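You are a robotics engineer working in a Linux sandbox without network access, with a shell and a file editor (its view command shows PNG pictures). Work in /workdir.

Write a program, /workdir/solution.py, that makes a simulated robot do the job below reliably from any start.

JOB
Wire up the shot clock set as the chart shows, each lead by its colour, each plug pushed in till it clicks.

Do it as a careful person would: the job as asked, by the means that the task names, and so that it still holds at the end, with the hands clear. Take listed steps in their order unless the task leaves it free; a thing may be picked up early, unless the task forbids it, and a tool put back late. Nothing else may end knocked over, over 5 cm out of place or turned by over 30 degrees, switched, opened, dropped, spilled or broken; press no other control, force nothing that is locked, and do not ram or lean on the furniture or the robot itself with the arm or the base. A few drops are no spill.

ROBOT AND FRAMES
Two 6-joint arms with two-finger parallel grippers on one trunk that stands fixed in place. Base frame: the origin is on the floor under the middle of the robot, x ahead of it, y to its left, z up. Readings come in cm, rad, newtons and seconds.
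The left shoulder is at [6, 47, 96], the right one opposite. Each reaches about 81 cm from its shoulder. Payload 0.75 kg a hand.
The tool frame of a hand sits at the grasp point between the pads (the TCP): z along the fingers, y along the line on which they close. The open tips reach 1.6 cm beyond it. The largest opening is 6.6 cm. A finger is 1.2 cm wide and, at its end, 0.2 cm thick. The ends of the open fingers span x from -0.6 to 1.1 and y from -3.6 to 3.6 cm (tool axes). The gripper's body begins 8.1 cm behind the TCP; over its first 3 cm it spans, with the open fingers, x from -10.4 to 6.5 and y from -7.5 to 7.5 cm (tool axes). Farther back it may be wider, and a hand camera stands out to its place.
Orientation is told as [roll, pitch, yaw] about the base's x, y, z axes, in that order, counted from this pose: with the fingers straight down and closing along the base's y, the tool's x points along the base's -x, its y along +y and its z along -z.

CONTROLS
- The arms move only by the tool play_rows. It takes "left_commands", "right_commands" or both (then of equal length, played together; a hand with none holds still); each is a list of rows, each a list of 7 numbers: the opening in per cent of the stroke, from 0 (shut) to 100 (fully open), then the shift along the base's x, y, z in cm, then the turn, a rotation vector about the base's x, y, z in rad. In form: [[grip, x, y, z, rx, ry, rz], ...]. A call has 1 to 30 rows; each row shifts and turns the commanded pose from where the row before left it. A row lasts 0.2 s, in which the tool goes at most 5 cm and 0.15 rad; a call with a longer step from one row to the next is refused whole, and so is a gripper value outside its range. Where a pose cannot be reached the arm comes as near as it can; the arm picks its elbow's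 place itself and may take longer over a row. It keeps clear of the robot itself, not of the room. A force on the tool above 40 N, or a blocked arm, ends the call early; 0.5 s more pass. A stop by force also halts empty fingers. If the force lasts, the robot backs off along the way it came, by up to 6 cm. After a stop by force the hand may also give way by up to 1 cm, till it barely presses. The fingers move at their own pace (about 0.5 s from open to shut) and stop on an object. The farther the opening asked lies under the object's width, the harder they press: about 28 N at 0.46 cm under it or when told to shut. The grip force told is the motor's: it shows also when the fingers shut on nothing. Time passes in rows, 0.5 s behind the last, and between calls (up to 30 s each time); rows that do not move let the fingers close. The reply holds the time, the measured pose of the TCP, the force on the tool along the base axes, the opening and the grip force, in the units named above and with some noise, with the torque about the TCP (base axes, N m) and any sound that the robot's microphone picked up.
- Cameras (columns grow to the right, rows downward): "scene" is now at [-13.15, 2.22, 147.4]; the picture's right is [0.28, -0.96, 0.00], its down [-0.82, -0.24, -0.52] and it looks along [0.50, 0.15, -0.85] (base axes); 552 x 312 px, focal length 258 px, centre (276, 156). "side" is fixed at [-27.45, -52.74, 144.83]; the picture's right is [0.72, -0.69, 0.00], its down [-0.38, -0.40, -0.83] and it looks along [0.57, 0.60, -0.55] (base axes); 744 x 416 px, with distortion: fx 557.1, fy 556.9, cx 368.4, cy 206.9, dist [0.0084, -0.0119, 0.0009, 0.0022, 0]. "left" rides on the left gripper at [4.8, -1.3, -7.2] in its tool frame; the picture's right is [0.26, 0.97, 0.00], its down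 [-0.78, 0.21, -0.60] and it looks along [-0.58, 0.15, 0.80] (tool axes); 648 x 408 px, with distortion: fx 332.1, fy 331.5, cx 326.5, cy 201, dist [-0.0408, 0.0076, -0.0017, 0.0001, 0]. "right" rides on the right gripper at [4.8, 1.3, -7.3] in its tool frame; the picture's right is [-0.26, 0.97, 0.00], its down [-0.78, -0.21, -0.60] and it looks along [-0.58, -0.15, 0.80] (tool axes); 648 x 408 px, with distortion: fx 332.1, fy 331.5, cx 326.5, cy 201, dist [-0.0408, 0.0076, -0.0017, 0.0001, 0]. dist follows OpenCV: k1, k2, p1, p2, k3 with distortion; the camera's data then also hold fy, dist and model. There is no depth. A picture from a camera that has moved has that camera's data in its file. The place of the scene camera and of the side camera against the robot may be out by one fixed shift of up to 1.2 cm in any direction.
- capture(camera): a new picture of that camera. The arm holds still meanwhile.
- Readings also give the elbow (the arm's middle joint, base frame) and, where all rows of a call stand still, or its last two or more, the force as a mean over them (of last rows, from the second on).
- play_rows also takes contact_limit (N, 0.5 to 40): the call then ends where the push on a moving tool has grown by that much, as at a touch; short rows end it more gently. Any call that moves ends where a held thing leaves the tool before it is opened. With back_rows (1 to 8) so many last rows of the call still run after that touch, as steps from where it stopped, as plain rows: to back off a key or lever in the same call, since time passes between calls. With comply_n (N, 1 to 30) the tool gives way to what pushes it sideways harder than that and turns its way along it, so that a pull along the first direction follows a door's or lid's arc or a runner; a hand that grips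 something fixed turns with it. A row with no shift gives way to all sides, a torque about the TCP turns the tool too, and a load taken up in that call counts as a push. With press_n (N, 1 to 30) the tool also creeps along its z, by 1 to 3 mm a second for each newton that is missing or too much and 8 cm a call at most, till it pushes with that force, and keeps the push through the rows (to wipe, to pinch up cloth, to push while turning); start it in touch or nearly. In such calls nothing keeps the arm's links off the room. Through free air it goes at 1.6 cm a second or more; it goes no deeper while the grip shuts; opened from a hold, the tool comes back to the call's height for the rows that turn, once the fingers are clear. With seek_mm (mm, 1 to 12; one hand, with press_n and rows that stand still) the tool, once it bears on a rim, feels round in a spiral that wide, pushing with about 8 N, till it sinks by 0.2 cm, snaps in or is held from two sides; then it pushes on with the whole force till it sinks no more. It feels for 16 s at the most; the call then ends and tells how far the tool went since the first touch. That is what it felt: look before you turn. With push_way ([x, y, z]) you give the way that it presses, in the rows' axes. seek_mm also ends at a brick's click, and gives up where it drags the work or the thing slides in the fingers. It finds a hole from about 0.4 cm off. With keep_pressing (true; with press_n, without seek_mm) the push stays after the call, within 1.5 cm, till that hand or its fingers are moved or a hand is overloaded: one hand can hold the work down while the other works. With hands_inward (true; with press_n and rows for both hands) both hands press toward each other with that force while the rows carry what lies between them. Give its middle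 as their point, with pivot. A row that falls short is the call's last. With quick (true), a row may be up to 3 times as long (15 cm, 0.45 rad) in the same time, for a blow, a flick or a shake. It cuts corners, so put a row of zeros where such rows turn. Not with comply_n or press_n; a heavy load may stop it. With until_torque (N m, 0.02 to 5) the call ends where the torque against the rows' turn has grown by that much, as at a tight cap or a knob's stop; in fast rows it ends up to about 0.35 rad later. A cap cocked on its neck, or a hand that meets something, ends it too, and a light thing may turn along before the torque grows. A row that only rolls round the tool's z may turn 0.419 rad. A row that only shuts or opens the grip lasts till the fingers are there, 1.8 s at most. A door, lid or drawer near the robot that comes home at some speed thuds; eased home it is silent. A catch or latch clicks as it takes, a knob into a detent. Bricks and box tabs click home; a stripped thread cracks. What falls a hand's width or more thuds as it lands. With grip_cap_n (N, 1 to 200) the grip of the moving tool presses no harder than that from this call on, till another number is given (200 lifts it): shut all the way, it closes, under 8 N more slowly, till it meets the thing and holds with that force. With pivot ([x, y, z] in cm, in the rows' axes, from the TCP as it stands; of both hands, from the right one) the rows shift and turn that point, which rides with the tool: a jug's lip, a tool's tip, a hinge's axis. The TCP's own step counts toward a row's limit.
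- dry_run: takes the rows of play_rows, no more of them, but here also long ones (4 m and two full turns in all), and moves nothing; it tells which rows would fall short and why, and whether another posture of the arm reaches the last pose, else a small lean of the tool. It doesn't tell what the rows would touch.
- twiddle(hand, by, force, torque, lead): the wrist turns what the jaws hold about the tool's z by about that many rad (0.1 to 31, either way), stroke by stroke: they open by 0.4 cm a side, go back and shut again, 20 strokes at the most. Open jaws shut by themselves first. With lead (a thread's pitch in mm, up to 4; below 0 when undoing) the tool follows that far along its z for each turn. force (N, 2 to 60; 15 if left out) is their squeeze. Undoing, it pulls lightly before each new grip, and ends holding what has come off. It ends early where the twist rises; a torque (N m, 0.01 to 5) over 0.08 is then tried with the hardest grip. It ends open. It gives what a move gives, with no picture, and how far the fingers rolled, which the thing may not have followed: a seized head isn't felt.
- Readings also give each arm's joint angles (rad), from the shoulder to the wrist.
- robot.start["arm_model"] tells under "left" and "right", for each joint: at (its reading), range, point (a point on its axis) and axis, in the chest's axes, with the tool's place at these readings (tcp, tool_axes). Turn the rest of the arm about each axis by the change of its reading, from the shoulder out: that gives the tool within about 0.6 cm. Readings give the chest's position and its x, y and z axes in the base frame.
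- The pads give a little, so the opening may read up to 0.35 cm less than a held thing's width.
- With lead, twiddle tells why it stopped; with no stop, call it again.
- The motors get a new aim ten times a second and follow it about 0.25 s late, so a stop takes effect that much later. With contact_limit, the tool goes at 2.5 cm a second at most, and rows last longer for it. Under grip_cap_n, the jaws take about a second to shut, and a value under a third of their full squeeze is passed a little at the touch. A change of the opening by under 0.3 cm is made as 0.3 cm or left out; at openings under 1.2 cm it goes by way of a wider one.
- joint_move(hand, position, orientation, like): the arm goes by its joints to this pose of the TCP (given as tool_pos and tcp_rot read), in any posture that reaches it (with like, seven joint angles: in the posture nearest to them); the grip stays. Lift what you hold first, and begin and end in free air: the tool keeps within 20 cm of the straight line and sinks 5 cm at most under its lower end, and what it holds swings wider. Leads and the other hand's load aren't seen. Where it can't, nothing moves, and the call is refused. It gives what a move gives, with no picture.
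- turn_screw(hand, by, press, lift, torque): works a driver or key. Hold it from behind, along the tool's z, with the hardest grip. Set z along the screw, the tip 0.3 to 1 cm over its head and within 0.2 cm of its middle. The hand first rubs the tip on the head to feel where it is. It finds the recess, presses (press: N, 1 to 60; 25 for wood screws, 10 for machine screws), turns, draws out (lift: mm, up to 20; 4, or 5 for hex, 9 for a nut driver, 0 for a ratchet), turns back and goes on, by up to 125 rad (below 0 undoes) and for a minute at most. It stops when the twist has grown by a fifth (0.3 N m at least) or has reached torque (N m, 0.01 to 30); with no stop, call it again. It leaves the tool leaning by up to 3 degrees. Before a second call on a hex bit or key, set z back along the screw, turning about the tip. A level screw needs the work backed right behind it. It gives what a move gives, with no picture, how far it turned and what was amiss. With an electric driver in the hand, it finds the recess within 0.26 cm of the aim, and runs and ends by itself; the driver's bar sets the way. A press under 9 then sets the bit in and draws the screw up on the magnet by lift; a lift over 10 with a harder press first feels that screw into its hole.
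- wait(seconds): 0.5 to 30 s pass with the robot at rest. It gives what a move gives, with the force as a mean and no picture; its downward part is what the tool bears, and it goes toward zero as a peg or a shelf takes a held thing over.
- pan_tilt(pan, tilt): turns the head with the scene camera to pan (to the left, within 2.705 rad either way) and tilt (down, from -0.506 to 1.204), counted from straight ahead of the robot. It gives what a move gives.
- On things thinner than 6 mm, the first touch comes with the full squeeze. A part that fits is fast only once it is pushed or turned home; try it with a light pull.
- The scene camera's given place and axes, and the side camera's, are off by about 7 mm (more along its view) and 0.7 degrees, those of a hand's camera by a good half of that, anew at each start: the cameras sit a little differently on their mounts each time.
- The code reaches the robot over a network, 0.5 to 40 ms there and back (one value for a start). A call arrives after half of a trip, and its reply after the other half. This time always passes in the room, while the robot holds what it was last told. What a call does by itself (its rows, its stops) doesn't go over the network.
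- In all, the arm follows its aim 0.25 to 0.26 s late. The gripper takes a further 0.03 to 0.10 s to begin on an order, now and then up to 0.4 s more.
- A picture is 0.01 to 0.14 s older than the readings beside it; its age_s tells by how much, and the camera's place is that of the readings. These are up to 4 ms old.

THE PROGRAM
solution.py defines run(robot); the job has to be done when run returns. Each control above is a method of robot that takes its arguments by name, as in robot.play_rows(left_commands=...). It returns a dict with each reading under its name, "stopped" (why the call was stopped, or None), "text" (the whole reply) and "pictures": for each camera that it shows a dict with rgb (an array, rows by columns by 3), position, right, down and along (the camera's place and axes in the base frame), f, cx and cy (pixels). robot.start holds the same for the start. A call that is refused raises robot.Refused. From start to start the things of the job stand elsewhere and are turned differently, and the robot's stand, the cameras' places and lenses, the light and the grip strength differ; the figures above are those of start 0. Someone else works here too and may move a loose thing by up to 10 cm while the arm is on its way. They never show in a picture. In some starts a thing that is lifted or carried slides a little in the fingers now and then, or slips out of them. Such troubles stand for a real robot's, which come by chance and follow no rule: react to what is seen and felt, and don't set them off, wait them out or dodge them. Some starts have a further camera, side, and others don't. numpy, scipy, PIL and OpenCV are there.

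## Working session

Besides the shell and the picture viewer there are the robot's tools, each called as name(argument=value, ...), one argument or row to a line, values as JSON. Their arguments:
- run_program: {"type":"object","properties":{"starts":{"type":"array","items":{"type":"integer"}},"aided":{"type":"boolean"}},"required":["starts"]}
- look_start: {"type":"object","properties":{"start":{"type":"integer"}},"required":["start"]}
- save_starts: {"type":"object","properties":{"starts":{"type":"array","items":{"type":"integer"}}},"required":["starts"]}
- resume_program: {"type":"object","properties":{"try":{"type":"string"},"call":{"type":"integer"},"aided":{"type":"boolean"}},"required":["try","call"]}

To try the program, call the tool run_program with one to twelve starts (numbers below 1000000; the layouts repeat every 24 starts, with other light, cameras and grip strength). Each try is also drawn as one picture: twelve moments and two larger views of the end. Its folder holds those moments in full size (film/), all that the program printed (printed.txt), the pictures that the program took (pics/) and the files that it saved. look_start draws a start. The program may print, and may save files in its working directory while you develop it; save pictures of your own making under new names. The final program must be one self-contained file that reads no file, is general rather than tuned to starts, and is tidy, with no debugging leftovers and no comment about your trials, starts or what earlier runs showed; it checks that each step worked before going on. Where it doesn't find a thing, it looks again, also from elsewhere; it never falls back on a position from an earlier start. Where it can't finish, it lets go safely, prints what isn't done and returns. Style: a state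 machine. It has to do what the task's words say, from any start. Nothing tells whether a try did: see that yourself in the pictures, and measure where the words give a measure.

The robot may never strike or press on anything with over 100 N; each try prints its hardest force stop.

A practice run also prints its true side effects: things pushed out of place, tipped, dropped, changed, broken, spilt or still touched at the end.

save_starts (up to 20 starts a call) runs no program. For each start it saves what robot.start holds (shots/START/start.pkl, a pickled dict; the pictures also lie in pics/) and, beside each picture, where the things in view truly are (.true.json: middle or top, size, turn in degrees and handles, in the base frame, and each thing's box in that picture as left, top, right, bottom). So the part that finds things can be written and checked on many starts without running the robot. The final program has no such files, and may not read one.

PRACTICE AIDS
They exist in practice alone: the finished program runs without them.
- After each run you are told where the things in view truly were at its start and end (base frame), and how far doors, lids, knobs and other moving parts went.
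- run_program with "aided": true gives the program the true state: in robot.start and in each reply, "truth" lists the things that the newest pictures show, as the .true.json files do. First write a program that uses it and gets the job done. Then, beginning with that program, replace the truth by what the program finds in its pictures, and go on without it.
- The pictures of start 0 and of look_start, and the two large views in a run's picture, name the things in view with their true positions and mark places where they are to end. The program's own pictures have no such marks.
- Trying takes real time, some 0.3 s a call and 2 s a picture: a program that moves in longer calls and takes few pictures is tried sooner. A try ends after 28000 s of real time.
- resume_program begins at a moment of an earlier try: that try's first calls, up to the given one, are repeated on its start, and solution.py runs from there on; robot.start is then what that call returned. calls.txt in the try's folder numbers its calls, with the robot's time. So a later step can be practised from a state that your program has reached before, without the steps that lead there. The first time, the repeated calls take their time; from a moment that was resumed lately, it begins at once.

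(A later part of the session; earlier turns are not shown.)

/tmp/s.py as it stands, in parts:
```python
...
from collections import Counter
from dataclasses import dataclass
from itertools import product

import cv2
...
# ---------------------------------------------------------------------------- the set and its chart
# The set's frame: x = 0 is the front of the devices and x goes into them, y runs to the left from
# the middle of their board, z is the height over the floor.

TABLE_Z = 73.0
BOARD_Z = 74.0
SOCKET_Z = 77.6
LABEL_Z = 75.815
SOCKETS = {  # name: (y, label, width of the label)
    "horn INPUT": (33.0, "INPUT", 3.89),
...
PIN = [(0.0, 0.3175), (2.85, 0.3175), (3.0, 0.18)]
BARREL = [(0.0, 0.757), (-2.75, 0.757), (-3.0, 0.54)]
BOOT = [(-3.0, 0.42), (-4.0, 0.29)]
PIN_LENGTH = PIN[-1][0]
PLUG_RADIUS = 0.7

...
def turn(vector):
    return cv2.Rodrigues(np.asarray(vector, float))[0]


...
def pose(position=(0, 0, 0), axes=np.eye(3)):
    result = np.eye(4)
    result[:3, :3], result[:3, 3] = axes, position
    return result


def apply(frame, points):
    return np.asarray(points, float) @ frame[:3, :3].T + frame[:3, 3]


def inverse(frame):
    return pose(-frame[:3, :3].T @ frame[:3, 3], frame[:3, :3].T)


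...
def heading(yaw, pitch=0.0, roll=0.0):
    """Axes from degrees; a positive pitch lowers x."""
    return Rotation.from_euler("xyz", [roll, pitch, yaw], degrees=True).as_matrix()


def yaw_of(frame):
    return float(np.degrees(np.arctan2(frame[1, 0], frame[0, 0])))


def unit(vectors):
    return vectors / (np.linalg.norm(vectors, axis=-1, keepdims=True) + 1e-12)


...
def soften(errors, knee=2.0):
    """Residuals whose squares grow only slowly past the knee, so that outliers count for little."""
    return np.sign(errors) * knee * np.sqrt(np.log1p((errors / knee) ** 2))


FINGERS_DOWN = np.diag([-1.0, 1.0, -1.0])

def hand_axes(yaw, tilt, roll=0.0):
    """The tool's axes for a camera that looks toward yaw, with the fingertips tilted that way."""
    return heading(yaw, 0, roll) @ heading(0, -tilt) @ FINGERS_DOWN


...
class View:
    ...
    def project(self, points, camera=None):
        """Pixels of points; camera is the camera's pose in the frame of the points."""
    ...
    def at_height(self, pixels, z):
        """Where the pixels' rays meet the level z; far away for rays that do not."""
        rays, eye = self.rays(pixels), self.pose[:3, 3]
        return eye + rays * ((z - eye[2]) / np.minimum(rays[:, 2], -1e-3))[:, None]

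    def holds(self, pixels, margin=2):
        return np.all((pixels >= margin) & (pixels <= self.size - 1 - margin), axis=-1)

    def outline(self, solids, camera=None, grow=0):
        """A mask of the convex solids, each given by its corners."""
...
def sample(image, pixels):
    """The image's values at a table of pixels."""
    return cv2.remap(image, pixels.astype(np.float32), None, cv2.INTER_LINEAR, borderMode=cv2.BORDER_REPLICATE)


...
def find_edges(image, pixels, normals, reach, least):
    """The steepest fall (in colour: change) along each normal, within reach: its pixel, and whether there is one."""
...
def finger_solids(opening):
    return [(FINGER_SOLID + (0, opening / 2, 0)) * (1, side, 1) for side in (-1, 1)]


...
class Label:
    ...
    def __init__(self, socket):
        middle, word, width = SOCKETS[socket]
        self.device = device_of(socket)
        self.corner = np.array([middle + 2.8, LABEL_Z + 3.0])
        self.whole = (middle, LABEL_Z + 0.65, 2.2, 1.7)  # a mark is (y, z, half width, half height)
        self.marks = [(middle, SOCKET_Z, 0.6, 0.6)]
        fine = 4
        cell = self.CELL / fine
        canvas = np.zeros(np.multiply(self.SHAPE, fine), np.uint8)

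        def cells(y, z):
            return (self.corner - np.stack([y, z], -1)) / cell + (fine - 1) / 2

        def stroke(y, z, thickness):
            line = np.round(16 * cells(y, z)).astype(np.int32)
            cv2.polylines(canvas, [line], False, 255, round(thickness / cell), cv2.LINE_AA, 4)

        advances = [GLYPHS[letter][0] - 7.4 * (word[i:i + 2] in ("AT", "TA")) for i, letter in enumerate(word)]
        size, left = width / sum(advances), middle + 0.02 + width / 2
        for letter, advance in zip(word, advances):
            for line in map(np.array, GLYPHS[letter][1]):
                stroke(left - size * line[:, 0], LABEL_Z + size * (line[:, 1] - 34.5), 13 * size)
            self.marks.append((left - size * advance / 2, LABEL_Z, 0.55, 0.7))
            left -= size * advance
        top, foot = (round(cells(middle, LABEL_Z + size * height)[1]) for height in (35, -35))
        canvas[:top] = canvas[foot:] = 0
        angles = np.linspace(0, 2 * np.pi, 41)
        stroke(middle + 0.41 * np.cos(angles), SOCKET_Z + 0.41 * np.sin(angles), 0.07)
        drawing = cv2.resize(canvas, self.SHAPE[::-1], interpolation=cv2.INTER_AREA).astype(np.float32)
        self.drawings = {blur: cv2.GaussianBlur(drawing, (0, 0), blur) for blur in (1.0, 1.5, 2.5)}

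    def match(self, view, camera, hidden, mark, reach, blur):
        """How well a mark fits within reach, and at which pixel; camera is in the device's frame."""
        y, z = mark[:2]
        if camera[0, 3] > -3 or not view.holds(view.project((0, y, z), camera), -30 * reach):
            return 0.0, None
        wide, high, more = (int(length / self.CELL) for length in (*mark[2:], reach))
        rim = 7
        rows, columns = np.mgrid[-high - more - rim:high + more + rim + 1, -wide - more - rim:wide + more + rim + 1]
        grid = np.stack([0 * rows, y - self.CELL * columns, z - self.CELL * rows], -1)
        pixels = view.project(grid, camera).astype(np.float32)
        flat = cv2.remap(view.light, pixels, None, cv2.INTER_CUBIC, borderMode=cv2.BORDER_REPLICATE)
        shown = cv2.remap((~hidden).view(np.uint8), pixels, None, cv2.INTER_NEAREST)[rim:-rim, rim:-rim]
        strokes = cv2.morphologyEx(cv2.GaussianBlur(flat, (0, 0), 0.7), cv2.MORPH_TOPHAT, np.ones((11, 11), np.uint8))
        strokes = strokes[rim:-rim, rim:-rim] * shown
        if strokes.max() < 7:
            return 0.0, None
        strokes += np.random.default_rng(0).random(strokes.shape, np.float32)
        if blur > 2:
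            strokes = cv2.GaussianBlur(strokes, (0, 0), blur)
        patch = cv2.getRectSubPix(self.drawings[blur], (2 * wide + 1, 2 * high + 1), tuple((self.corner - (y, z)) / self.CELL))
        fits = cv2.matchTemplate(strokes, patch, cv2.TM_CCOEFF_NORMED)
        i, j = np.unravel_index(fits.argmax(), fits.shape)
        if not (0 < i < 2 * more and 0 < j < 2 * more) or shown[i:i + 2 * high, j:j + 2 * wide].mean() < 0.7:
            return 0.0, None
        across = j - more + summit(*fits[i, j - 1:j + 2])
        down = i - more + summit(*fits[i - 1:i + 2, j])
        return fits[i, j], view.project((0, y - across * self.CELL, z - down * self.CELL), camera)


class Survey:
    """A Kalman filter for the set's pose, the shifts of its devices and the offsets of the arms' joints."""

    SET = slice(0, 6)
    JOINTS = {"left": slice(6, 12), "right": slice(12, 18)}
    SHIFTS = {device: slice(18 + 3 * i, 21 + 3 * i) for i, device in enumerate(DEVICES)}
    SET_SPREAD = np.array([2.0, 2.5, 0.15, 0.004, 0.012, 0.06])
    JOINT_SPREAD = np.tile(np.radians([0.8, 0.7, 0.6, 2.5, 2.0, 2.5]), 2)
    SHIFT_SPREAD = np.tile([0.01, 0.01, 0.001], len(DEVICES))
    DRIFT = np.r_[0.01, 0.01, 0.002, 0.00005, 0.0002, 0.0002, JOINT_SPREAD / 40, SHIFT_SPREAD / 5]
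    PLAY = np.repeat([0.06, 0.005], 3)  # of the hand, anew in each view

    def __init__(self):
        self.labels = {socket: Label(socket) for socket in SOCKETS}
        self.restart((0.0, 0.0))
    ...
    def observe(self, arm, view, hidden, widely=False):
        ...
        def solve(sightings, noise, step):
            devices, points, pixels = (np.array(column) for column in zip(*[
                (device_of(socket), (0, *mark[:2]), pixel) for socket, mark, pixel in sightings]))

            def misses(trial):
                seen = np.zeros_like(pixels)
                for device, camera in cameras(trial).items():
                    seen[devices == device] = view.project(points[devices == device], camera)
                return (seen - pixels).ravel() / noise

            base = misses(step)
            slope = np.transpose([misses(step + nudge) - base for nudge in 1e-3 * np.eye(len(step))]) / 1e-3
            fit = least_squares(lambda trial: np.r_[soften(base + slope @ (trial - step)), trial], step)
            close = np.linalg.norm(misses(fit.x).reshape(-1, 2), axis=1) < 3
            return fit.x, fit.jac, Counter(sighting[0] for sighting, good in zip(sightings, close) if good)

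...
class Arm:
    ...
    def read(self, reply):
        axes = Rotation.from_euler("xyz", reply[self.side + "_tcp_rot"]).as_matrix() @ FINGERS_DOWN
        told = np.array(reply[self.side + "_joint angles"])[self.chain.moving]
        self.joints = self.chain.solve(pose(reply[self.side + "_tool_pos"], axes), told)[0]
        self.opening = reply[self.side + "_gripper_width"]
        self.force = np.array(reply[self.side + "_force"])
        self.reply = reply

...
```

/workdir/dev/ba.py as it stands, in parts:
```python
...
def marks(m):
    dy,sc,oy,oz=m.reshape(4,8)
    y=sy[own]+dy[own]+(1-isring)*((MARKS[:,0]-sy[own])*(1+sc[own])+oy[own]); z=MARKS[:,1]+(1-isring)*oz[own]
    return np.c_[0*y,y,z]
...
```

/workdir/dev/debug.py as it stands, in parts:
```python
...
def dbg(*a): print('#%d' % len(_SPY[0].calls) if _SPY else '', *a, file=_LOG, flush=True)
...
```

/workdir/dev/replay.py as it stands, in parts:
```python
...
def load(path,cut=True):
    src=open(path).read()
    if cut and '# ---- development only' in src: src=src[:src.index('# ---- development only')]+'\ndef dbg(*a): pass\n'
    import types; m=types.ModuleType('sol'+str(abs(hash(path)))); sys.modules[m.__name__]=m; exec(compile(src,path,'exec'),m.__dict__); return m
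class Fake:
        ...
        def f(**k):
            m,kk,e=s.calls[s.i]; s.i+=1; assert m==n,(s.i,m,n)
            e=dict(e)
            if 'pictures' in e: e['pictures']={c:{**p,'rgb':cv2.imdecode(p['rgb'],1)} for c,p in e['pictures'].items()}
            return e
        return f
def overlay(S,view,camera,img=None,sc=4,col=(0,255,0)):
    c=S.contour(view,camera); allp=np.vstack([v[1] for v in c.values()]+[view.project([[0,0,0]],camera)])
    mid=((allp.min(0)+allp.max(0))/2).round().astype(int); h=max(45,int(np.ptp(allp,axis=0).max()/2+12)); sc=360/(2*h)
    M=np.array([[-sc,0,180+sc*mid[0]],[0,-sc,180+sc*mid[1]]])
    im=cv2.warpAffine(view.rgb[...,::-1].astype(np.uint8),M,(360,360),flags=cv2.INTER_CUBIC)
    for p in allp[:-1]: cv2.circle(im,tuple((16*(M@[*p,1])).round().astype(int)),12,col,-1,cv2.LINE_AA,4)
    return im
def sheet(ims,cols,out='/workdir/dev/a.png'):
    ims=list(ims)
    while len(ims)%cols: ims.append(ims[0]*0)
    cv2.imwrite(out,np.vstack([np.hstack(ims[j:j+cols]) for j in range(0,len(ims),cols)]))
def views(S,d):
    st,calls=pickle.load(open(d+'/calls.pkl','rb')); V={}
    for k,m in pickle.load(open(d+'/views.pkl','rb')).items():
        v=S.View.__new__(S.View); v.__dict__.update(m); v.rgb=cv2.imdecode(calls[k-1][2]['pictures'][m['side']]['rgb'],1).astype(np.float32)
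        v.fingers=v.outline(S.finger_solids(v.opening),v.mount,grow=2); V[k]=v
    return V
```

```bash
cd /workdir && python3 - <<'E'
import re
p='src/10_geometry.py'; s=open(p).read()
s=s.replace('LABEL_Z = 75.815\n','LABEL_X, LABEL_Z = 0.05, 75.795\n')
s=s.replace("# The set's frame: x = 0 is the front of the devices and x goes into them, y runs to the left from\n# the middle of their board, z is the height over the floor.","# The set's frame: x = 0 is the mouth of the sockets and x goes into them, y runs to the left from\n# the middle of the devices' board, z is the height over the floor.")
s=s.replace("from dataclasses import dataclass\n","from dataclasses import dataclass\nfrom enum import Enum, auto\n")
s=s.replace('''def apply(frame, points):
    return np.asarray(points, float) @ frame[:3, :3].T + frame[:3, 3]
''','''def apply(frames, points):
    """The points as one frame, or each of many frames, places them."""
    points = np.asarray(points, float)
    return points @ np.swapaxes(frames[..., :3, :3], -1, -2) + (frames[..., None, :3, 3] if frames.ndim > 2 else frames[:3, 3])
''')
s=s.replace('''def hand_axes(yaw, tilt, roll=0.0):
    """The tool's axes for a camera that looks toward yaw, with the fingertips tilted that way."""
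    return heading(yaw, 0, roll) @ heading(0, -tilt) @ FINGERS_DOWN
''','''def hand_axes(yaw, tilt):
    """The tool's axes for a camera that looks toward yaw, with the fingertips tilted that way."""
    return heading(yaw, -tilt) @ FINGERS_DOWN
''')
open(p,'w').write(s)
p='src/30_face.py'; s=open(p).read()
s=s.replace('''        self.whole = (middle, LABEL_Z + 0.65, 2.2, 1.7)  # a mark is (y, z, half width, half height)
        self.marks = [(middle, SOCKET_Z, 0.6, 0.6)]''','''        self.whole = (LABEL_X, middle, LABEL_Z + 0.65, 2.2, 1.7)  # a mark is (x, y, z, half width, half height)
        self.marks = [(0.0, middle, SOCKET_Z, 0.6, 0.6)]''')
s=s.replace("self.marks.append((left - size * advance / 2, LABEL_Z, 0.55, 0.7))","self.marks.append((LABEL_X, left - size * advance / 2, LABEL_Z, 0.55, 0.7))")
s=s.replace("y, z = mark[:2]\n","x, y, z = mark[:3]\n").replace("view.project((0, y, z), camera)","view.project((x, y, z), camera)").replace("(*mark[2:], reach)","(*mark[3:], reach)")
s=s.replace("np.stack([0 * rows, y","np.stack([x + 0 * rows, y").replace("view.project((0, y - across","view.project((x, y - across").replace("(0, *mark[:2])","mark[:3]")
s=s.replace("SET_SPREAD = np.array([2.0, 2.5, 0.15, 0.004, 0.012, 0.06])","SET_SPREAD = np.array([2.0, 2.5, 0.15, 0.004, 0.008, 0.06])")
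open(p,'w').write(s)
E
cat > src/40_plug.py <<'E'
# ---------------------------------------------------------------------------- plugs in the picture

def ramp(values, zero, one):
    return np.clip((values - zero) / (one - zero), 0, 1)


def colour_score(rgb, colour):
    """About 1 where a pixel has a lead's colour, about 0 on wood and on dark things."""
    red, green, blue = np.moveaxis(cv2.GaussianBlur(rgb, (0, 0), 0.7), -1, 0)
    if colour == "red":
        return ramp((red - np.maximum(green, blue)) / (red + 12), 0.25, 0.55)
    if colour == "blue":
        return ramp((blue - red) / (blue + 15), 0.15, 0.5)
    if colour == "yellow":
        return ramp((np.minimum(green, red) - blue) / (green + 10), 0.45, 0.75) * ramp(green / (red + 1), 0.55, 0.7)
    least, most = np.minimum(np.minimum(red, green), blue), np.maximum(np.maximum(red, green), blue)
    return ramp(least / max(np.percentile(green, 97), 100), 0.45, 0.75) * ramp((most - least) / (most + 10), 0.33, 0.2)


def dark_score(rgb):
    return ramp(cv2.GaussianBlur(rgb.max(2), (0, 0), 0.7), 80, 35)


def lathe(profile, sides):
    angles = (np.arange(sides) + 0.5) * 2 * np.pi / sides
    return np.array([(x, radius * np.cos(a), radius * np.sin(a)) for x, radius in profile for a in angles])


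PARTS = {"pin": lathe(PIN, 16), "barrel": lathe(BARREL, 8), "boot": lathe(BOOT, 12)}


def contour(view, camera):
    """The outline of each part of a plug, as its points, their pixels and the outward normals there."""
    eye, covered, result = camera[0, 3], [], {}
    for name, corners in sorted(PARTS.items(), key=lambda part: max(part[1][:, 0].min() - eye, eye - part[1][:, 0].max())):
        flat = view.project(corners, camera).astype(np.float32)
        order = cv2.convexHull(flat, returnPoints=False)[:, 0]
        points, normals = [], []
        for a, b in zip(order, np.roll(order, -1)):
            count = max(1, round(np.linalg.norm(flat[b] - flat[a]) / 2))
            points += [corners[a] + (corners[b] - corners[a]) * (i + 0.5) / count for i in range(count)]
            normals += [unit(flat[b] - flat[a])[::-1] * (1, -1)] * count
        points, normals = np.array(points), np.array(normals)
        pixels = view.project(points, camera)
        shown = view.holds(pixels) & [all(cv2.pointPolygonTest(hull, pixel, True) < -1.5 for hull in covered)
                                      for pixel in map(tuple, pixels)]
        shown &= sample(view.fingers.astype(np.uint8), pixels[None])[0] == 0
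        result[name] = points[shown], pixels[shown], normals[shown]
        covered.append(flat[order])
    return result


def fit_plug(sights, colour, guess, spread, parts=tuple(PARTS)):
    """Fits the plug's outline to views, each given with its camera's pose in the frame of the guess.

    spread tells how far off the guess may be in its own axes. Gives the pose and the share of
    the outline of barrel and boot that was found there.
    """
    images = [{"barrel": colour_score(view.rgb, colour),
               "boot": -np.minimum(cv2.GaussianBlur(view.rgb.max(2), (0, 0), 0.7), 90) / 30,
               "plain": cv2.GaussianBlur(np.sqrt(view.rgb + 4), (0, 0), 0.7) / 2} for view, _ in sights]

    def placed(step):
        return guess @ pose(step[:3], turn(step[3:] * (0, 1, 1)) @ turn(step[3:] * (1, 0, 0)))

    step = np.zeros(6)
    for reach, by_colour in ((7, True), (4, True), (3, False), (2, False), (2, False)):
        pairs = []
        for (view, camera), image in zip(sights, images):
            for name, (points, pixels, normals) in contour(view, inverse(placed(step)) @ camera).items():
                if len(points) and name in parts and not (by_colour and name == "pin"):
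                    edges, found = find_edges(image[name if by_colour else "plain"], pixels, normals, reach, 0.2)
                    pairs.append((name, view, camera, points, edges, normals, found))

        def misses(trial, without=None):
            frame = placed(trial)
            return np.concatenate([[]] + [((view.project(apply(frame, points), camera) - edges) * normals).sum(1)[found]
                                          for name, view, camera, points, edges, normals, found in pairs if name != without])

        step = least_squares(lambda trial: np.r_[soften(misses(trial) * 4 / reach, 1.0) / 2, trial / spread], step).x
    expected = sum(len(pair[3]) for pair in pairs if pair[0] != "pin")
    return placed(step), np.sum(np.abs(misses(step, "pin")) < 1) / max(expected, 20)


# Places in a plug's picture, as (weight of its colour, weight of darkness, places along it, places across it).
PROBES = [(1.0, 0.0, np.linspace(-2.2, -0.25, 5), (-0.5, 0, 0.5)),
          (-0.4, 0.0, (-2.5, -1.5, -0.5), (-1.15, 1.15)),
          (-0.5, 0.0, (1.2, 1.7, 2.2, 2.7), (0,)),
          (-0.3, 0.4, (-3.25, -3.5, -3.7), (-0.15, 0.15)),
          (0.3, 0.0, (-4.3, -4.7), (0,))]
LYING_SPREAD = np.array([0.5, 0.5, 0.4, 0.4, 0.07, 0.15])
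HELD_SPREAD = np.array([0.25, 0.06, 0.25, 0.4, 0.1, 0.03])
PLUGGED_SPREAD = np.array([0.3, 0.05, 0.03, 0.4, 0.03, 0.03])


def likeness(view, camera, colour, hidden, origins, axes):
    """How much the view looks like a plug at each origin, pointing along its axis."""
    scores = np.dstack([colour_score(view.rgb, colour), dark_score(view.rgb)]) * ~hidden[..., None]
    sides = unit(np.cross(axes, origins - camera[:3, 3]))
    merit = np.zeros(len(origins))
    for *weights, alongs, acrosses in PROBES:
        along, across = np.array(list(product(alongs, acrosses))).T[..., None]
        for first in range(0, len(origins), 20000):
            some = slice(first, first + 20000)
            points = origins[some, None] + along * axes[some, None] + across * sides[some, None]
            merit[some] += sample(scores, view.project(points, camera)).mean(1) @ weights
    return merit


def find_lying(view, colour, hidden):
    """The poses of the plugs of a colour that lie on the table."""
    solid = (colour_score(view.rgb, colour) > 0.5) & ~hidden
    thickness = cv2.distanceTransform(solid.astype(np.uint8), cv2.DIST_L2, 5)
    rows, columns = np.nonzero(thickness > 2.5)
    if not len(rows):
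        return []
    middles = view.at_height(np.c_[columns, rows], (TABLE_Z + BOARD_Z) / 2 + PLUG_RADIUS)
    depth = (middles - view.pose[:3, 3]) @ view.pose[:3, 2]
    radius = thickness[rows, columns] * depth / view.focal[0]
    middles = np.unique(np.round(5 * middles[(radius > 0.42) & (radius < 1.5) & (depth < 50)]), axis=0)[:5000] / 5
    yaws = np.arange(0, 360, 8)
    axes = np.repeat([heading(yaw)[:, 0] for yaw in yaws], len(middles), axis=0)
    middles = np.tile(middles, (len(yaws), 1))
    merit = likeness(view, view.pose, colour, hidden, middles + 1.5 * axes, axes)
    plugs = []
    while merit.max(initial=0) > 0.85:
        best = merit.argmax()
        guess = pose(middles[best] + 1.5 * axes[best], heading(yaws[best * len(yaws) // len(merit)]))
        plug, share = fit_plug([(view, view.pose)], colour, guess, LYING_SPREAD)
        dbg('      cand', colour, round(merit.max(), 2), round(share, 2), plug[:3, 3], round(yaw_of(plug)))
        if share > 0.6:
            plugs.append(plug)
        merit[(np.abs(apply(inverse(guess), middles) + (1.5, 0, 0)) < (2.2, 1.0, 9)).all(1)] = 0
    return plugs


def find_near(view, camera, colour, guess, steps, spread):
    """The pose of a plug that is about one of the steps (x, z, pitch in degrees) from the guess, or None."""
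    steps = np.array(steps, float)
    pitch, zero = np.radians(steps[:, 2]), np.zeros(len(steps))
    axes = np.c_[np.cos(pitch), zero, -np.sin(pitch)]
    origins = np.c_[steps[:, 0] - 2, zero, steps[:, 1]] + 2 * axes
    merit = likeness(view, camera, colour, view.fingers, apply(guess, origins), axes @ guess[:3, :3].T)
    best = np.argmax(merit - np.abs(steps) @ (0.05, 0.1, 0.004))
    moved = guess @ pose(origins[best], heading(0, steps[best, 2]))
    fits = [fit_plug([(view, camera)], colour, start, spread, ("barrel", "boot")) for start in (guess, moved)]
    dbg('      near', round(merit[best], 2), steps[best], [(apply(inverse(guess), f[:3, 3]), round(s, 2)) for f, s in fits])
    plug, share = fits[1] if fits[1][1] > fits[0][1] + 0.05 else fits[0]
    return plug if merit[best] > 0.5 and share > 0.35 else None
E
cat > dev/h2.py <<'E'
import pickle,numpy as np,sys,glob,time
sys.path.insert(0,'dev')
from replay import *
from itertools import product
open('/tmp/s.py','w').write(''.join(open(f).read() for f in sorted(glob.glob('src/[1-4]*.py')))+'\n# ---- development only')
S=load('/tmp/s.py'); S.dbg=print; ims=[]
def H(x,z,roll=180,p=-30): return S.pose((x,0,z),S.heading(180,p,roll))
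ST=list(product(np.arange(-1.2,1.3,.2),np.arange(-1,1.1,.2),range(-20,21,5)))
for d,ks,c,h in (('runs/009_start3',(41,47),'white',H(-1.3,1.95)),('runs/015_start1',(41,43,53),'white',H(-1.3,2.1)),('runs/015_start1',(81,83,87),'blue',H(-1.38,2.14)),('runs/009_start3',(127,133,139),'red',H(-1.3,2.1))):
    V=views(S,d)
    for k in ks:
        v=V[k]
        for off in ((0,0,0),(.6,.3,8),(-.5,-.4,-12)):
            g=h@S.pose((off[0],0,off[1]),S.heading(0,off[2])); S.dbg=print if off[0]==0 else lambda *a:0
            t=time.time(); f=S.find_near(v,v.mount,c,g,ST,S.HELD_SPREAD); print(k,c,None if f is None else (f[:3,3],S.Rotation.from_matrix(f[:3,:3]).as_euler('xyz',degrees=True)[:2]),round(time.time()-t,1))
            if off[0]==0: f0=h if f is None else f
        v.rgb=255*(v.rgb/255)**.6
        ims.append(overlay(S,v,S.inverse(f0)@v.mount))
sheet(ims,4)
E
python3 dev/h2.py
```

```text
      near 1.29 [  0.4  -0.  -10. ] [(array([-0.19,  0.04,  0.05]), np.float64(0.79)), (array([0.14, 0.05, 0.36]), np.float64(0.53))]
41 white (array([-1.16,  0.04,  1.81]), array([179.75, -30.51])) 0.2
41 white (array([-1.86,  0.01,  1.76]), array([175.39, -16.41])) 0.3
41 white (array([-1.9 ,  0.04,  1.78]), array([175.92, -15.82])) 0.3
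      near 1.23 [-0.   0.4 -5. ] [(array([ 0.03,  0.01, -0.03]), np.float64(0.81)), (array([-0.16,  0.06,  0.69]), np.float64(0.51))]
47 white (array([-1.31,  0.01,  1.99]), array([179.11, -29.47])) 0.2
47 white (array([-1.33, -0.01,  1.9 ]), array([-161.97,  -28.22])) 0.3
47 white (array([-1.39,  0.04,  1.5 ]), array([-175.25,  -26.11])) 0.3
      near 1.17 [  1.2  -0.2 -15. ] [(array([-0.21,  0.04,  0.23]), np.float64(0.79)), (array([ 1.02, -0.02,  0.53]), np.float64(0.38))]
41 white (array([-1.23,  0.04,  1.79]), array([179.57, -30.3 ])) 0.3
41 white (array([-2.2 ,  0.08,  2.1 ]), array([-171.9,  -30.5])) 0.3
41 white (array([-2.14,  0.05,  1.87]), array([-166.6 ,  -11.55])) 0.3
      near 1.39 [  1.   -0.2 -15. ] [(array([ 0.16, -0.02,  0.08]), np.float64(0.8)), (array([0.51, 0.  , 0.39]), np.float64(0.57))]
43 white (array([-1.48, -0.02,  2.11]), array([178.72, -28.43])) 0.2
43 white (array([-1.96,  0.03,  2.15]), array([-178.39,  -36.48])) 0.3
43 white (array([-1.82,  0.04,  1.42]), array([175.43, -13.94])) 0.3
      near 1.22 [ 1. -0. -5.] [(array([ 0.16, -0.01,  0.1 ]), np.float64(0.88)), (array([ 0.78, -0.03,  0.12]), np.float64(0.44))]
53 white (array([-1.48, -0.01,  2.09]), array([177.97, -27.94])) 0.2
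53 white (array([-1.64, -0.05,  2.34]), array([175.94, -32.4 ])) 0.3
53 white (array([-1.69,  0.02,  1.95]), array([179.3 , -22.34])) 0.2
      near 1.28 [-0. -0.  0.] [(array([-0.  , -0.11, -0.05]), np.float64(0.71)), (array([-0.  , -0.11, -0.05]), np.float64(0.71))]
81 blue (array([-1.35, -0.11,  2.18]), array([164.53, -30.45])) 0.3
81 blue (array([-1.54, -0.07,  2.43]), array([165.07, -29.63])) 0.3
81 blue (array([-1.5 , -0.08,  2.39]), array([164.01, -29.94])) 0.3
      near 1.37 [ 0.4 -0.2  0. ] [(array([ 0.02,  0.01, -0.01]), np.float64(0.89)), (array([ 0.07,  0.02, -0.03]), np.float64(0.86))]
83 blue (array([-1.39,  0.01,  2.16]), array([178.81, -29.66])) 0.2
83 blue (array([-1.45,  0.03,  2.23]), array([176.  , -29.26])) 0.2
83 blue (array([-1.45,  0.02,  2.23]), array([177.82, -29.21])) 0.4
      near 1.61 [ 0.6 -0.  -5. ] [(array([0.03, 0.04, 0.02]), np.float64(0.85)), (array([ 0.11,  0.05, -0.01]), np.float64(0.82))]
87 blue (array([-1.42,  0.04,  2.13]), array([-175.78,  -29.  ])) 0.2
87 blue (array([-1.27,  0.01,  1.97]), array([173.88, -32.79])) 0.3
87 blue (array([-1.55,  0.03,  2.15]), array([172.  , -26.66])) 0.3
      near 1.44 [ 0.4 -0.   0. ] [(array([ 0.13,  0.02, -0.07]), np.float64(0.87)), (array([ 0.18,  0.03, -0.09]), np.float64(0.88))]
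127 red (array([-1.38,  0.02,  2.23]), array([-177.08,  -29.39])) 0.2
127 red (array([-1.41,  0.03,  2.26]), array([-177.51,  -29.23])) 0.2
127 red (array([-1.4 ,  0.03,  2.26]), array([-177.4 ,  -29.28])) 0.3
      near 1.62 [0.2 0.2 0. ] [(array([ 0.03,  0.03, -0.  ]), np.float64(0.77)), (array([ 0.06,  0.03, -0.01]), np.float64(0.84))]
133 red (array([-1.34,  0.03,  2.14]), array([-174.62,  -29.38])) 0.2
133 red (array([-1.77, -0.01,  2.2 ]), array([-179.41,  -34.56])) 0.3
133 red (array([-1.61, -0.02,  2.07]), array([177.03, -23.54])) 0.3
      near 1.63 [0.2 0.2 0. ] [(array([ 0.11,  0.02, -0.04]), np.float64(0.88)), (array([ 0.13,  0.02, -0.05]), np.float64(0.9))]
139 red (array([-1.38,  0.02,  2.19]), array([-177.98,  -29.24])) 0.2
139 red (array([-1.29,  0.01,  2.12]), array([-176.2 ,  -36.92])) 0.3
139 red (array([-1.41,  0.03,  2.23]), array([-179.12,  -28.94])) 0.3
```

View /workdir/dev/a.png

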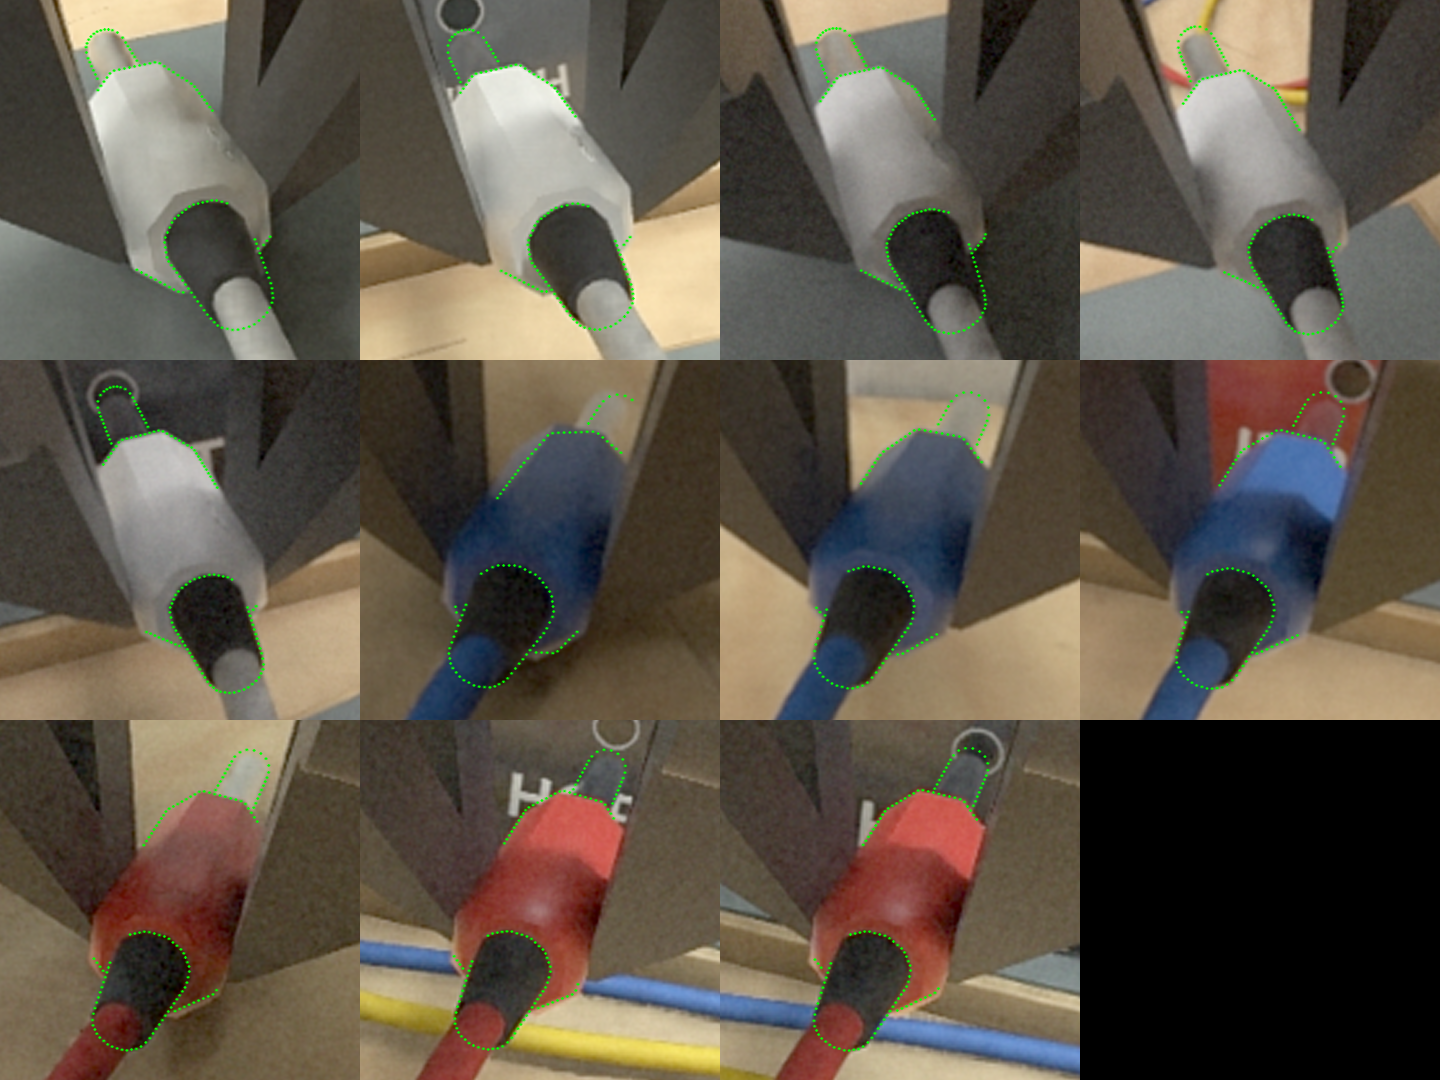

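```bash
cd /workdir && python3 - <<'E'
p='src/10_geometry.py'; s=open(p).read()
s=s.replace('''BOOT = [(-3.0, 0.42), (-4.0, 0.29)]
''','''BOOT = [(-3.0, 0.42), (-4.0, 0.29)]
CABLE = [(-4.0, 0.25), (-4.8, 0.25)]
''')
open(p,'w').write(s)
p='src/40_plug.py'; s=open(p).read()
a=s.index('PARTS = {'); b=s.index('# Places in a plug')
s=s[:a]+'''PARTS = {"pin": lathe(PIN, 16), "barrel": lathe(BARREL, 8), "boot": lathe(BOOT, 12), "cable": lathe(CABLE, 12)}


class Sight:
    """A view made ready for finding plugs of one colour; camera is its pose in the frame of the plugs."""

    def __init__(self, view, camera, colour, hidden):
        self.view, self.camera, self.hidden = view, camera, hidden.astype(np.uint8)
        self.colour = colour_score(view.rgb, colour)
        self.dark = ramp(cv2.GaussianBlur(view.rgb.max(2), (0, 0), 0.7), 90, 20)
        self.plain = cv2.GaussianBlur(np.sqrt(view.rgb + 4), (0, 0), 0.7) / 2

    def project(self, points):
        return self.view.project(points, self.camera)

    def contour(self, plug):
        """The outline that shows of each part of a plug, as its points, their pixels and the outward normals."""
        eye, covered, result = apply(inverse(plug), self.camera[:3, 3])[0], [], {}
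        for name in sorted(PARTS, key=lambda name: max(PARTS[name][:, 0].min() - eye, eye - PARTS[name][:, 0].max())):
            corners = PARTS[name]
            flat = self.project(apply(plug, corners)).astype(np.float32)
            order = cv2.convexHull(flat, returnPoints=False)[:, 0]
            points, normals = [], []
            for a, b in zip(order, np.roll(order, -1)):
                count = max(1, round(np.linalg.norm(flat[b] - flat[a]) / 2))
                points += [corners[a] + (corners[b] - corners[a]) * (i + 0.5) / count for i in range(count)]
                normals += [unit(flat[b] - flat[a])[::-1] * (1, -1)] * count
            points, normals = np.array(points), np.array(normals)
            pixels = self.project(apply(plug, points))
            shown = self.view.holds(pixels) & (sample(self.hidden, pixels[None])[0] == 0) & (points[:, 0] > CABLE[0][0] - 0.01)
            shown &= [all(cv2.pointPolygonTest(hull, pixel, True) < -1.5 for hull in covered) for pixel in map(tuple, pixels)]
            if shown.any():
                result[name] = points[shown], pixels[shown], normals[shown]
            covered.append(flat[order])
        return result

    def likeness(self, origins, axes):
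        """How well the colours suit a plug at each origin that points along its axis."""
        scores = np.dstack([self.colour, self.dark]) * (1 - self.hidden[..., None])
        sides = unit(np.cross(axes, origins - self.camera[:3, 3]))
        merit = 0
        for *weights, alongs, acrosses in PROBES:
            along, across = np.array(list(product(alongs, acrosses))).T[..., None]
            points = origins[:, None] + along * axes[:, None] + across * sides[:, None]
            merit = merit + sample(scores, self.project(points)).mean(1) @ weights
        return merit

    def sharpness(self, guess, plugs):
        """How much of the outline lies on edges, for each of many poses near the guess."""
        merit = []
        for points, _, normals in self.contour(guess).values():
            pixels = self.project(apply(plugs, points[::2]))
            change = sample(self.plain, pixels + 2 * normals[::2]) - sample(self.plain, pixels - 2 * normals[::2])
            merit.append(np.tanh(np.linalg.norm(change, axis=2)) * (1 - sample(self.hidden, pixels)))
        return np.hstack(merit).mean(1) if merit else np.zeros(len(plugs))


def fit_plug(sights, guess, spread, rough=True):
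    """Fits the plug's outline to the sights. spread tells how far off the guess may be, in its own axes.

    Gives the pose, and the share of the outline behind the pin that was found there.
    """
    def placed(step):
        return guess @ pose(step[:3], turn(step[3:] * (0, 1, 1)) @ turn(step[3:] * (1, 0, 0)))

    step = np.zeros(6)
    for reach in (8, 5, 3, 2, 2) if rough else (3, 3, 2, 2):
        pairs = []
        for sight in sights:
            images = {"barrel": sight.colour, "boot": 2 * sight.dark} if reach > 3 else dict.fromkeys(PARTS, sight.plain)
            for name, (points, pixels, normals) in sight.contour(placed(step)).items():
                if name in images:
                    pairs.append((name, sight, points, normals, *find_edges(images[name], pixels, normals, reach, 0.2)))

        def misses(trial, without=None):
            frame = placed(trial)
            return np.concatenate([[]] + [((sight.project(apply(frame, points)) - edges) * normals).sum(1)[found]
                                          for name, sight, points, normals, edges, found in pairs if name != without])

        step = least_squares(lambda trial: np.r_[soften(misses(trial) * 4 / reach, 1.0) / 2, trial / spread], step).x
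    expected = sum(len(points) for name, _, points, *_ in pairs if name != "pin")
    return placed(step), np.sum(np.abs(misses(step, "pin")) < 1) / max(expected, 20)


def find_lying(sight):
    """The poses of the plugs that lie on the table."""
    view = sight.view
    thickness = cv2.distanceTransform((sight.colour > 0.5) & (1 - sight.hidden), cv2.DIST_L2, 5)
    rows, columns = np.nonzero(thickness > 2.5)
    if not len(rows):
        return []
    middles = view.at_height(np.c_[columns, rows], (TABLE_Z + BOARD_Z) / 2 + PLUG_RADIUS)
    depth = (middles - view.pose[:3, 3]) @ view.pose[:3, 2]
    radius = thickness[rows, columns] * depth / view.focal[0]
    middles = np.unique(np.round(5 * middles[(radius > 0.42) & (radius < 1.5) & (depth < 50)]), axis=0)[:5000] / 5
    if not len(middles):
        return []
    headings = np.array([heading(yaw) for yaw in range(0, 360, 8)])
    merit = np.array([sight.likeness(middles + 1.5 * axis, axis[None]) for axis in headings[:, :, 0]])
    plugs = []
    while merit.max() > 0.85:
        yaw, place = np.unravel_index(merit.argmax(), merit.shape)
        middle = pose(middles[place], headings[yaw])
        plug, share = fit_plug([sight], middle @ pose((1.5, 0, 0)), LYING_SPREAD)
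        dbg('      cand', round(merit.max(), 2), round(share, 2), plug[:3, 3], round(yaw_of(plug)))
        if share > 0.6:
            plugs.append(plug)
        merit[:, (np.abs(apply(inverse(middle), middles)) < (2.2, 1.0, 9)).all(1)] = 0
    return plugs


def find_near(sight, guess, steps, spread):
    """The pose of a plug that is at the guess or about one of the steps from it, or None."""
    plugs = guess @ steps
    likeness = sight.likeness(plugs[:, :3, 3], plugs[:, :3, 0])
    merit = sight.sharpness(guess, plugs) + 0.5 * likeness
    ends = apply(steps, [(2, 0, 0), (-4, 0, 0)])
    best, best_share = fit_plug([sight], guess, spread, rough=False)
    best_share += 0.05
    dbg('      near', round(likeness.max(), 2), apply(inverse(guess), best[:3, 3]), round(best_share, 2))
    for _ in range(5):
        index = merit.argmax()
        plug, share = fit_plug([sight], plugs[index], spread, rough=False)
        if share > best_share:
            dbg('        or', round(merit[index], 2), apply(inverse(guess), plug[:3, 3]), round(share, 2))
            best, best_share = plug, share
        merit[np.abs(ends - ends[index]).max((1, 2)) < 0.3] = 0
    return best if likeness.max() > 0.5 and best_share > 0.55 else None
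'''
s=s.replace('''def dark_score(rgb):
    return ramp(cv2.GaussianBlur(rgb.max(2), (0, 0), 0.7), 80, 35)


''','')
s=s.replace('''"cable": lathe(CABLE, 12)}

''','''"cable": lathe(CABLE, 12)}
# Places in a plug's picture, as (weight of its colour, weight of darkness, places along it, places across it).
PROBES = [(1.0, 0.0, np.linspace(-2.2, -0.25, 5), (-0.5, 0, 0.5)),
          (-0.4, 0.0, (-2.5, -1.5, -0.5), (-1.15, 1.15)),
          (-0.5, 0.0, (1.2, 1.7, 2.2, 2.7), (0,)),
          (-0.3, 0.4, (-3.25, -3.45, -3.65), (-0.15, 0.15)),
          (0.3, 0.0, (-4.3, -4.7), (0,))]
LYING_SPREAD = np.array([0.5, 0.5, 0.4, 0.4, 0.07, 0.15])
HELD_SPREAD = np.array([0.25, 0.06, 0.25, 0.4, 0.1, 0.03])
PLUGGED_SPREAD = np.array([0.3, 0.05, 0.03, 0.4, 0.03, 0.03])
SLIPS = np.array([pose((x - 2, 0, z), heading(0, pitch)) @ pose((2, 0, 0))
                  for x, z, pitch in product(np.arange(-12, 13) / 10, np.arange(-10, 11) / 10, range(-24, 25, 4))])
DEPTHS = np.array([pose((x, 0, 0)) for x in np.arange(-2.5, 0.4, 0.05)])

''')
open(p,'w').write(s)
p='dev/replay.py'; s=open(p).read()
s=s.replace("c=S.contour(view,camera);","c=S.Sight(view,camera,'red',view.fingers if hid is None else hid).contour(np.eye(4));").replace("col=(0,255,0)):","col=(0,255,0),hid=None):")
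s=s.replace("v.fingers=v.outline(","v.light=v.rgb[...,1:].mean(2); v.fingers=v.outline(")
open(p,'w').write(s)
E
cat > dev/h2.py <<'E'
import pickle,numpy as np,sys,glob,time
sys.path.insert(0,'dev')
from replay import *
open('/tmp/s.py','w').write(''.join(open(f).read() for f in sorted(glob.glob('src/[1-4]*.py')))+'\n# ---- development only')
S=load('/tmp/s.py'); ims=[]
def H(x,z,roll=180,p=-30): return S.pose((x,0,z),S.heading(180,p,roll))
for d,ks,c,h in (('runs/009_start3',(41,47),'white',H(-1.3,1.95)),('runs/015_start1',(41,43,53),'white',H(-1.3,2.1)),('runs/015_start1',(81,83,87),'blue',H(-1.38,2.14)),('runs/009_start3',(127,133,139),'red',H(-1.3,2.1))):
    V=views(S,d)
    for k in ks:
        v=V[k]; hid=v.outline([S.finger_solids(v.opening)[int(v.mount[1,3]>0)]],v.mount,grow=2); si=S.Sight(v,v.mount,c,hid); out=[]
        for off in ((0,0,0),(.6,.3,8),(-.5,-.4,-12),(.9,0,0)):
            g=h@S.pose((off[0],0,off[1]),S.heading(0,off[2])); S.dbg=print if off[0]==0 and len(sys.argv)>1 else lambda *a:0
            t=time.time(); f=S.find_near(si,g,S.SLIPS,S.HELD_SPREAD); out.append('None' if f is None else '%s %.1f'%(S.apply(S.inverse(h)@f,[3,0,0]),S.Rotation.from_matrix(f[:3,:3]).as_euler('xyz',degrees=True)[1]))
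            if off[0]==0: f0=h if f is None else f
        print(k,c,' | '.join(out),round(time.time()-t,1))
        v.rgb=255*(v.rgb/255)**.6
        ims.append(overlay(S,v,S.inverse(f0)@v.mount,hid=hid))
sheet(ims,4)
E
python3 dev/h2.py 1
```

```text
      near 1.26 [-0.18  0.03  0.04] 0.93
41 white [2.82 0.01 0.01] -30.6 | [3.2  0.1  0.37] -25.1 | [2.82 0.01 0.01] -30.6 | [2.82 0.02 0.01] -30.6 0.9
      near 1.23 [-0.09  0.03  0.02] 0.99
47 white [2.91 0.04 0.02] -29.9 | [2.93 0.04 0.02] -29.8 | [2.95 0.04 0.02] -29.7 | [2.91 0.04 0.02] -29.9 0.9
      near 1.17 [-0.21  0.04  0.22] 0.87
41 white [2.79 0.03 0.18] -30.6 | [2.79 0.03 0.18] -30.6 | None | None 1.0
      near 1.39 [-0.   -0.01  0.11] 0.83
43 white [ 3.   -0.03  0.1 ] -30.1 | [ 3.03 -0.03  0.1 ] -29.9 | [3.17 0.09 0.96] -20.5 | [ 3.02 -0.03  0.11] -30.0 1.0
      near 1.23 [0.07 0.   0.13] 0.88
53 white [3.07 0.02 0.21] -28.6 | [3.16 0.01 0.21] -27.9 | [3.1  0.01 0.21] -28.3 | [3.1  0.01 0.21] -28.3 0.9
      near 1.36 [-0.29 -0.04  0.1 ] 0.84
81 blue [ 2.71 -0.03  0.05] -31.0 | [ 2.65 -0.04  0.06] -31.2 | [ 2.63 -0.04  0.06] -31.2 | [ 2.71 -0.03  0.04] -31.0 0.7
      near 1.4 [-0.09 -0.01  0.01] 0.88
83 blue [ 2.91 -0.02 -0.01] -30.4 | [ 2.92 -0.02 -0.01] -30.4 | [ 2.98 -0.01 -0.02] -30.1 | [ 2.95 -0.01 -0.01] -30.2 0.7
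      near 1.63 [ 0.08  0.02 -0.01] 0.82
87 blue [3.08 0.02 0.05] -29.0 | [3.07 0.03 0.05] -29.0 | [3.08 0.02 0.05] -29.0 | [3.04 0.01 0.05] -29.2 0.9
      near 1.51 [ 0.11  0.03 -0.07] 0.83
127 red [ 3.11  0.02 -0.05] -29.7 | [ 3.16  0.02 -0.05] -29.4 | [ 3.08  0.02 -0.05] -29.9 | [ 3.11  0.02 -0.05] -29.6 0.8
      near 1.7 [ 0.08  0.01 -0.03] 0.87
133 red [3.08 0.01 0.  ] -29.4 | [3.03 0.01 0.01] -29.6 | [ 3.12  0.01 -0.  ] -29.1 | [ 3.11  0.02 -0.  ] -29.2 0.9
      near 1.7 [ 0.12  0.02 -0.04] 0.92
139 red [3.12 0.01 0.  ] -29.2 | [3.14 0.01 0.  ] -29.0 | [3.14 0.01 0.01] -28.9 | [ 3.17  0.01 -0.  ] -28.8 0.8
```

```bash
cd /workdir && python3 - <<'E'
p='src/40_plug.py'; s=open(p).read()
s=s.replace('''    def contour(self, plug):
        """The outline that shows of each part of a plug, as its points, their pixels and the outward normals."""''','''    def shows(self, pixels):
        return self.view.holds(pixels) & (sample(self.hidden, pixels) == 0)

    def contour(self, plug):
        """The outline of each part of a plug, as its points, their pixels and the outward normals there."""''')
s=s.replace('''            shown = self.view.holds(pixels) & (sample(self.hidden, pixels[None])[0] == 0) & (points[:, 0] > CABLE[0][0] - 0.01)
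            shown &= [all(cv2.pointPolygonTest(hull, pixel, True) < -1.5 for hull in covered) for pixel in map(tuple, pixels)]
            if shown.any():
                result[name] = points[shown], pixels[shown], normals[shown]
''','''            outer = points[:, 0] > CABLE[0][0] - 0.01
            outer &= [all(cv2.pointPolygonTest(hull, pixel, True) < -1.5 for hull in covered) for pixel in map(tuple, pixels)]
            if outer.any():
                result[name] = points[outer], pixels[outer], normals[outer]
''')
a=s.index('        merit = []\n        for points, _, normals'); b=s.index('def fit_plug')
s=s[:a]+'''        points, _, normals = (np.vstack(column)[::2] for column in zip(*self.contour(guess).values()))
        pixels = self.project(apply(plugs, points))
        change = sample(self.plain, pixels + 2 * normals) - sample(self.plain, pixels - 2 * normals)
        shown = self.shows(pixels)
        return (np.tanh(np.linalg.norm(change, axis=2)) * shown).sum(1) / (shown.sum(1) + 5)


'''+s[b:]
s=s.replace('''                if name in images:
                    pairs.append((name, sight, points, normals, *find_edges(images[name], pixels, normals, reach, 0.2)))
''','''                shown = sight.shows(pixels[None])[0]
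                if name in images and shown.any():
                    edges, found = find_edges(images[name], pixels[shown], normals[shown], reach, 0.2)
                    pairs.append((name, sight, points[shown], normals[shown], edges, found))
''')
s=s.replace("for _ in range(5):\n        index","for _ in range(8):\n        index").replace("merit = sight.sharpness(guess, plugs) + 0.5 * likeness","merit = sight.sharpness(guess, plugs) + 0.25 * likeness")
s=s.replace("< 0.3] = 0","< 0.25] = 0")
open(p,'w').write(s)
E
python3 dev/h2.py
```

```text
41 white [2.82 0.01 0.01] -30.6 | [2.83 0.01 0.01] -30.5 | [2.82 0.01 0.01] -30.6 | [2.83 0.01 0.  ] -30.5 1.3
47 white [2.91 0.04 0.02] -29.9 | [2.93 0.04 0.02] -29.8 | [2.95 0.04 0.02] -29.7 | [2.96 0.04 0.02] -29.6 1.2
41 white [2.79 0.03 0.18] -30.6 | [2.8  0.03 0.19] -30.6 | [2.79 0.03 0.19] -30.6 | [2.79 0.03 0.18] -30.6 1.5
43 white [ 3.16 -0.03  0.15] -28.6 | [ 3.17 -0.03  0.15] -28.6 | [ 3.14 -0.03  0.15] -28.8 | [ 3.16 -0.03  0.15] -28.6 1.4
53 white [3.07 0.02 0.21] -28.6 | [3.09 0.01 0.21] -28.4 | [3.1  0.01 0.21] -28.3 | [3.13 0.01 0.21] -28.1 1.3
81 blue [ 2.71 -0.03  0.05] -31.0 | [ 2.65 -0.04  0.06] -31.2 | [ 2.69 -0.03  0.05] -31.1 | [ 2.66 -0.04  0.06] -31.2 1.2
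83 blue [ 2.91 -0.02 -0.01] -30.4 | [ 2.96 -0.01 -0.01] -30.2 | [ 2.95 -0.01 -0.01] -30.2 | [ 2.95 -0.01 -0.01] -30.2 1.1
87 blue [3.08 0.02 0.05] -29.0 | [3.04 0.03 0.06] -29.1 | [3.04 0.02 0.05] -29.2 | [3.04 0.01 0.05] -29.2 1.3
127 red [ 3.11  0.02 -0.05] -29.7 | [ 3.16  0.02 -0.05] -29.4 | [ 3.15  0.02 -0.06] -29.4 | [ 3.15  0.02 -0.05] -29.5 1.5
133 red [3.08 0.01 0.  ] -29.4 | [3.11 0.01 0.01] -29.1 | [ 3.1   0.01 -0.  ] -29.3 | [ 3.14  0.01 -0.  ] -29.0 1.3
139 red [3.12 0.01 0.  ] -29.2 | [3.14 0.01 0.  ] -29.0 | [ 3.17  0.01 -0.  ] -28.9 | [ 3.17  0.01 -0.  ] -28.8 1.3
```

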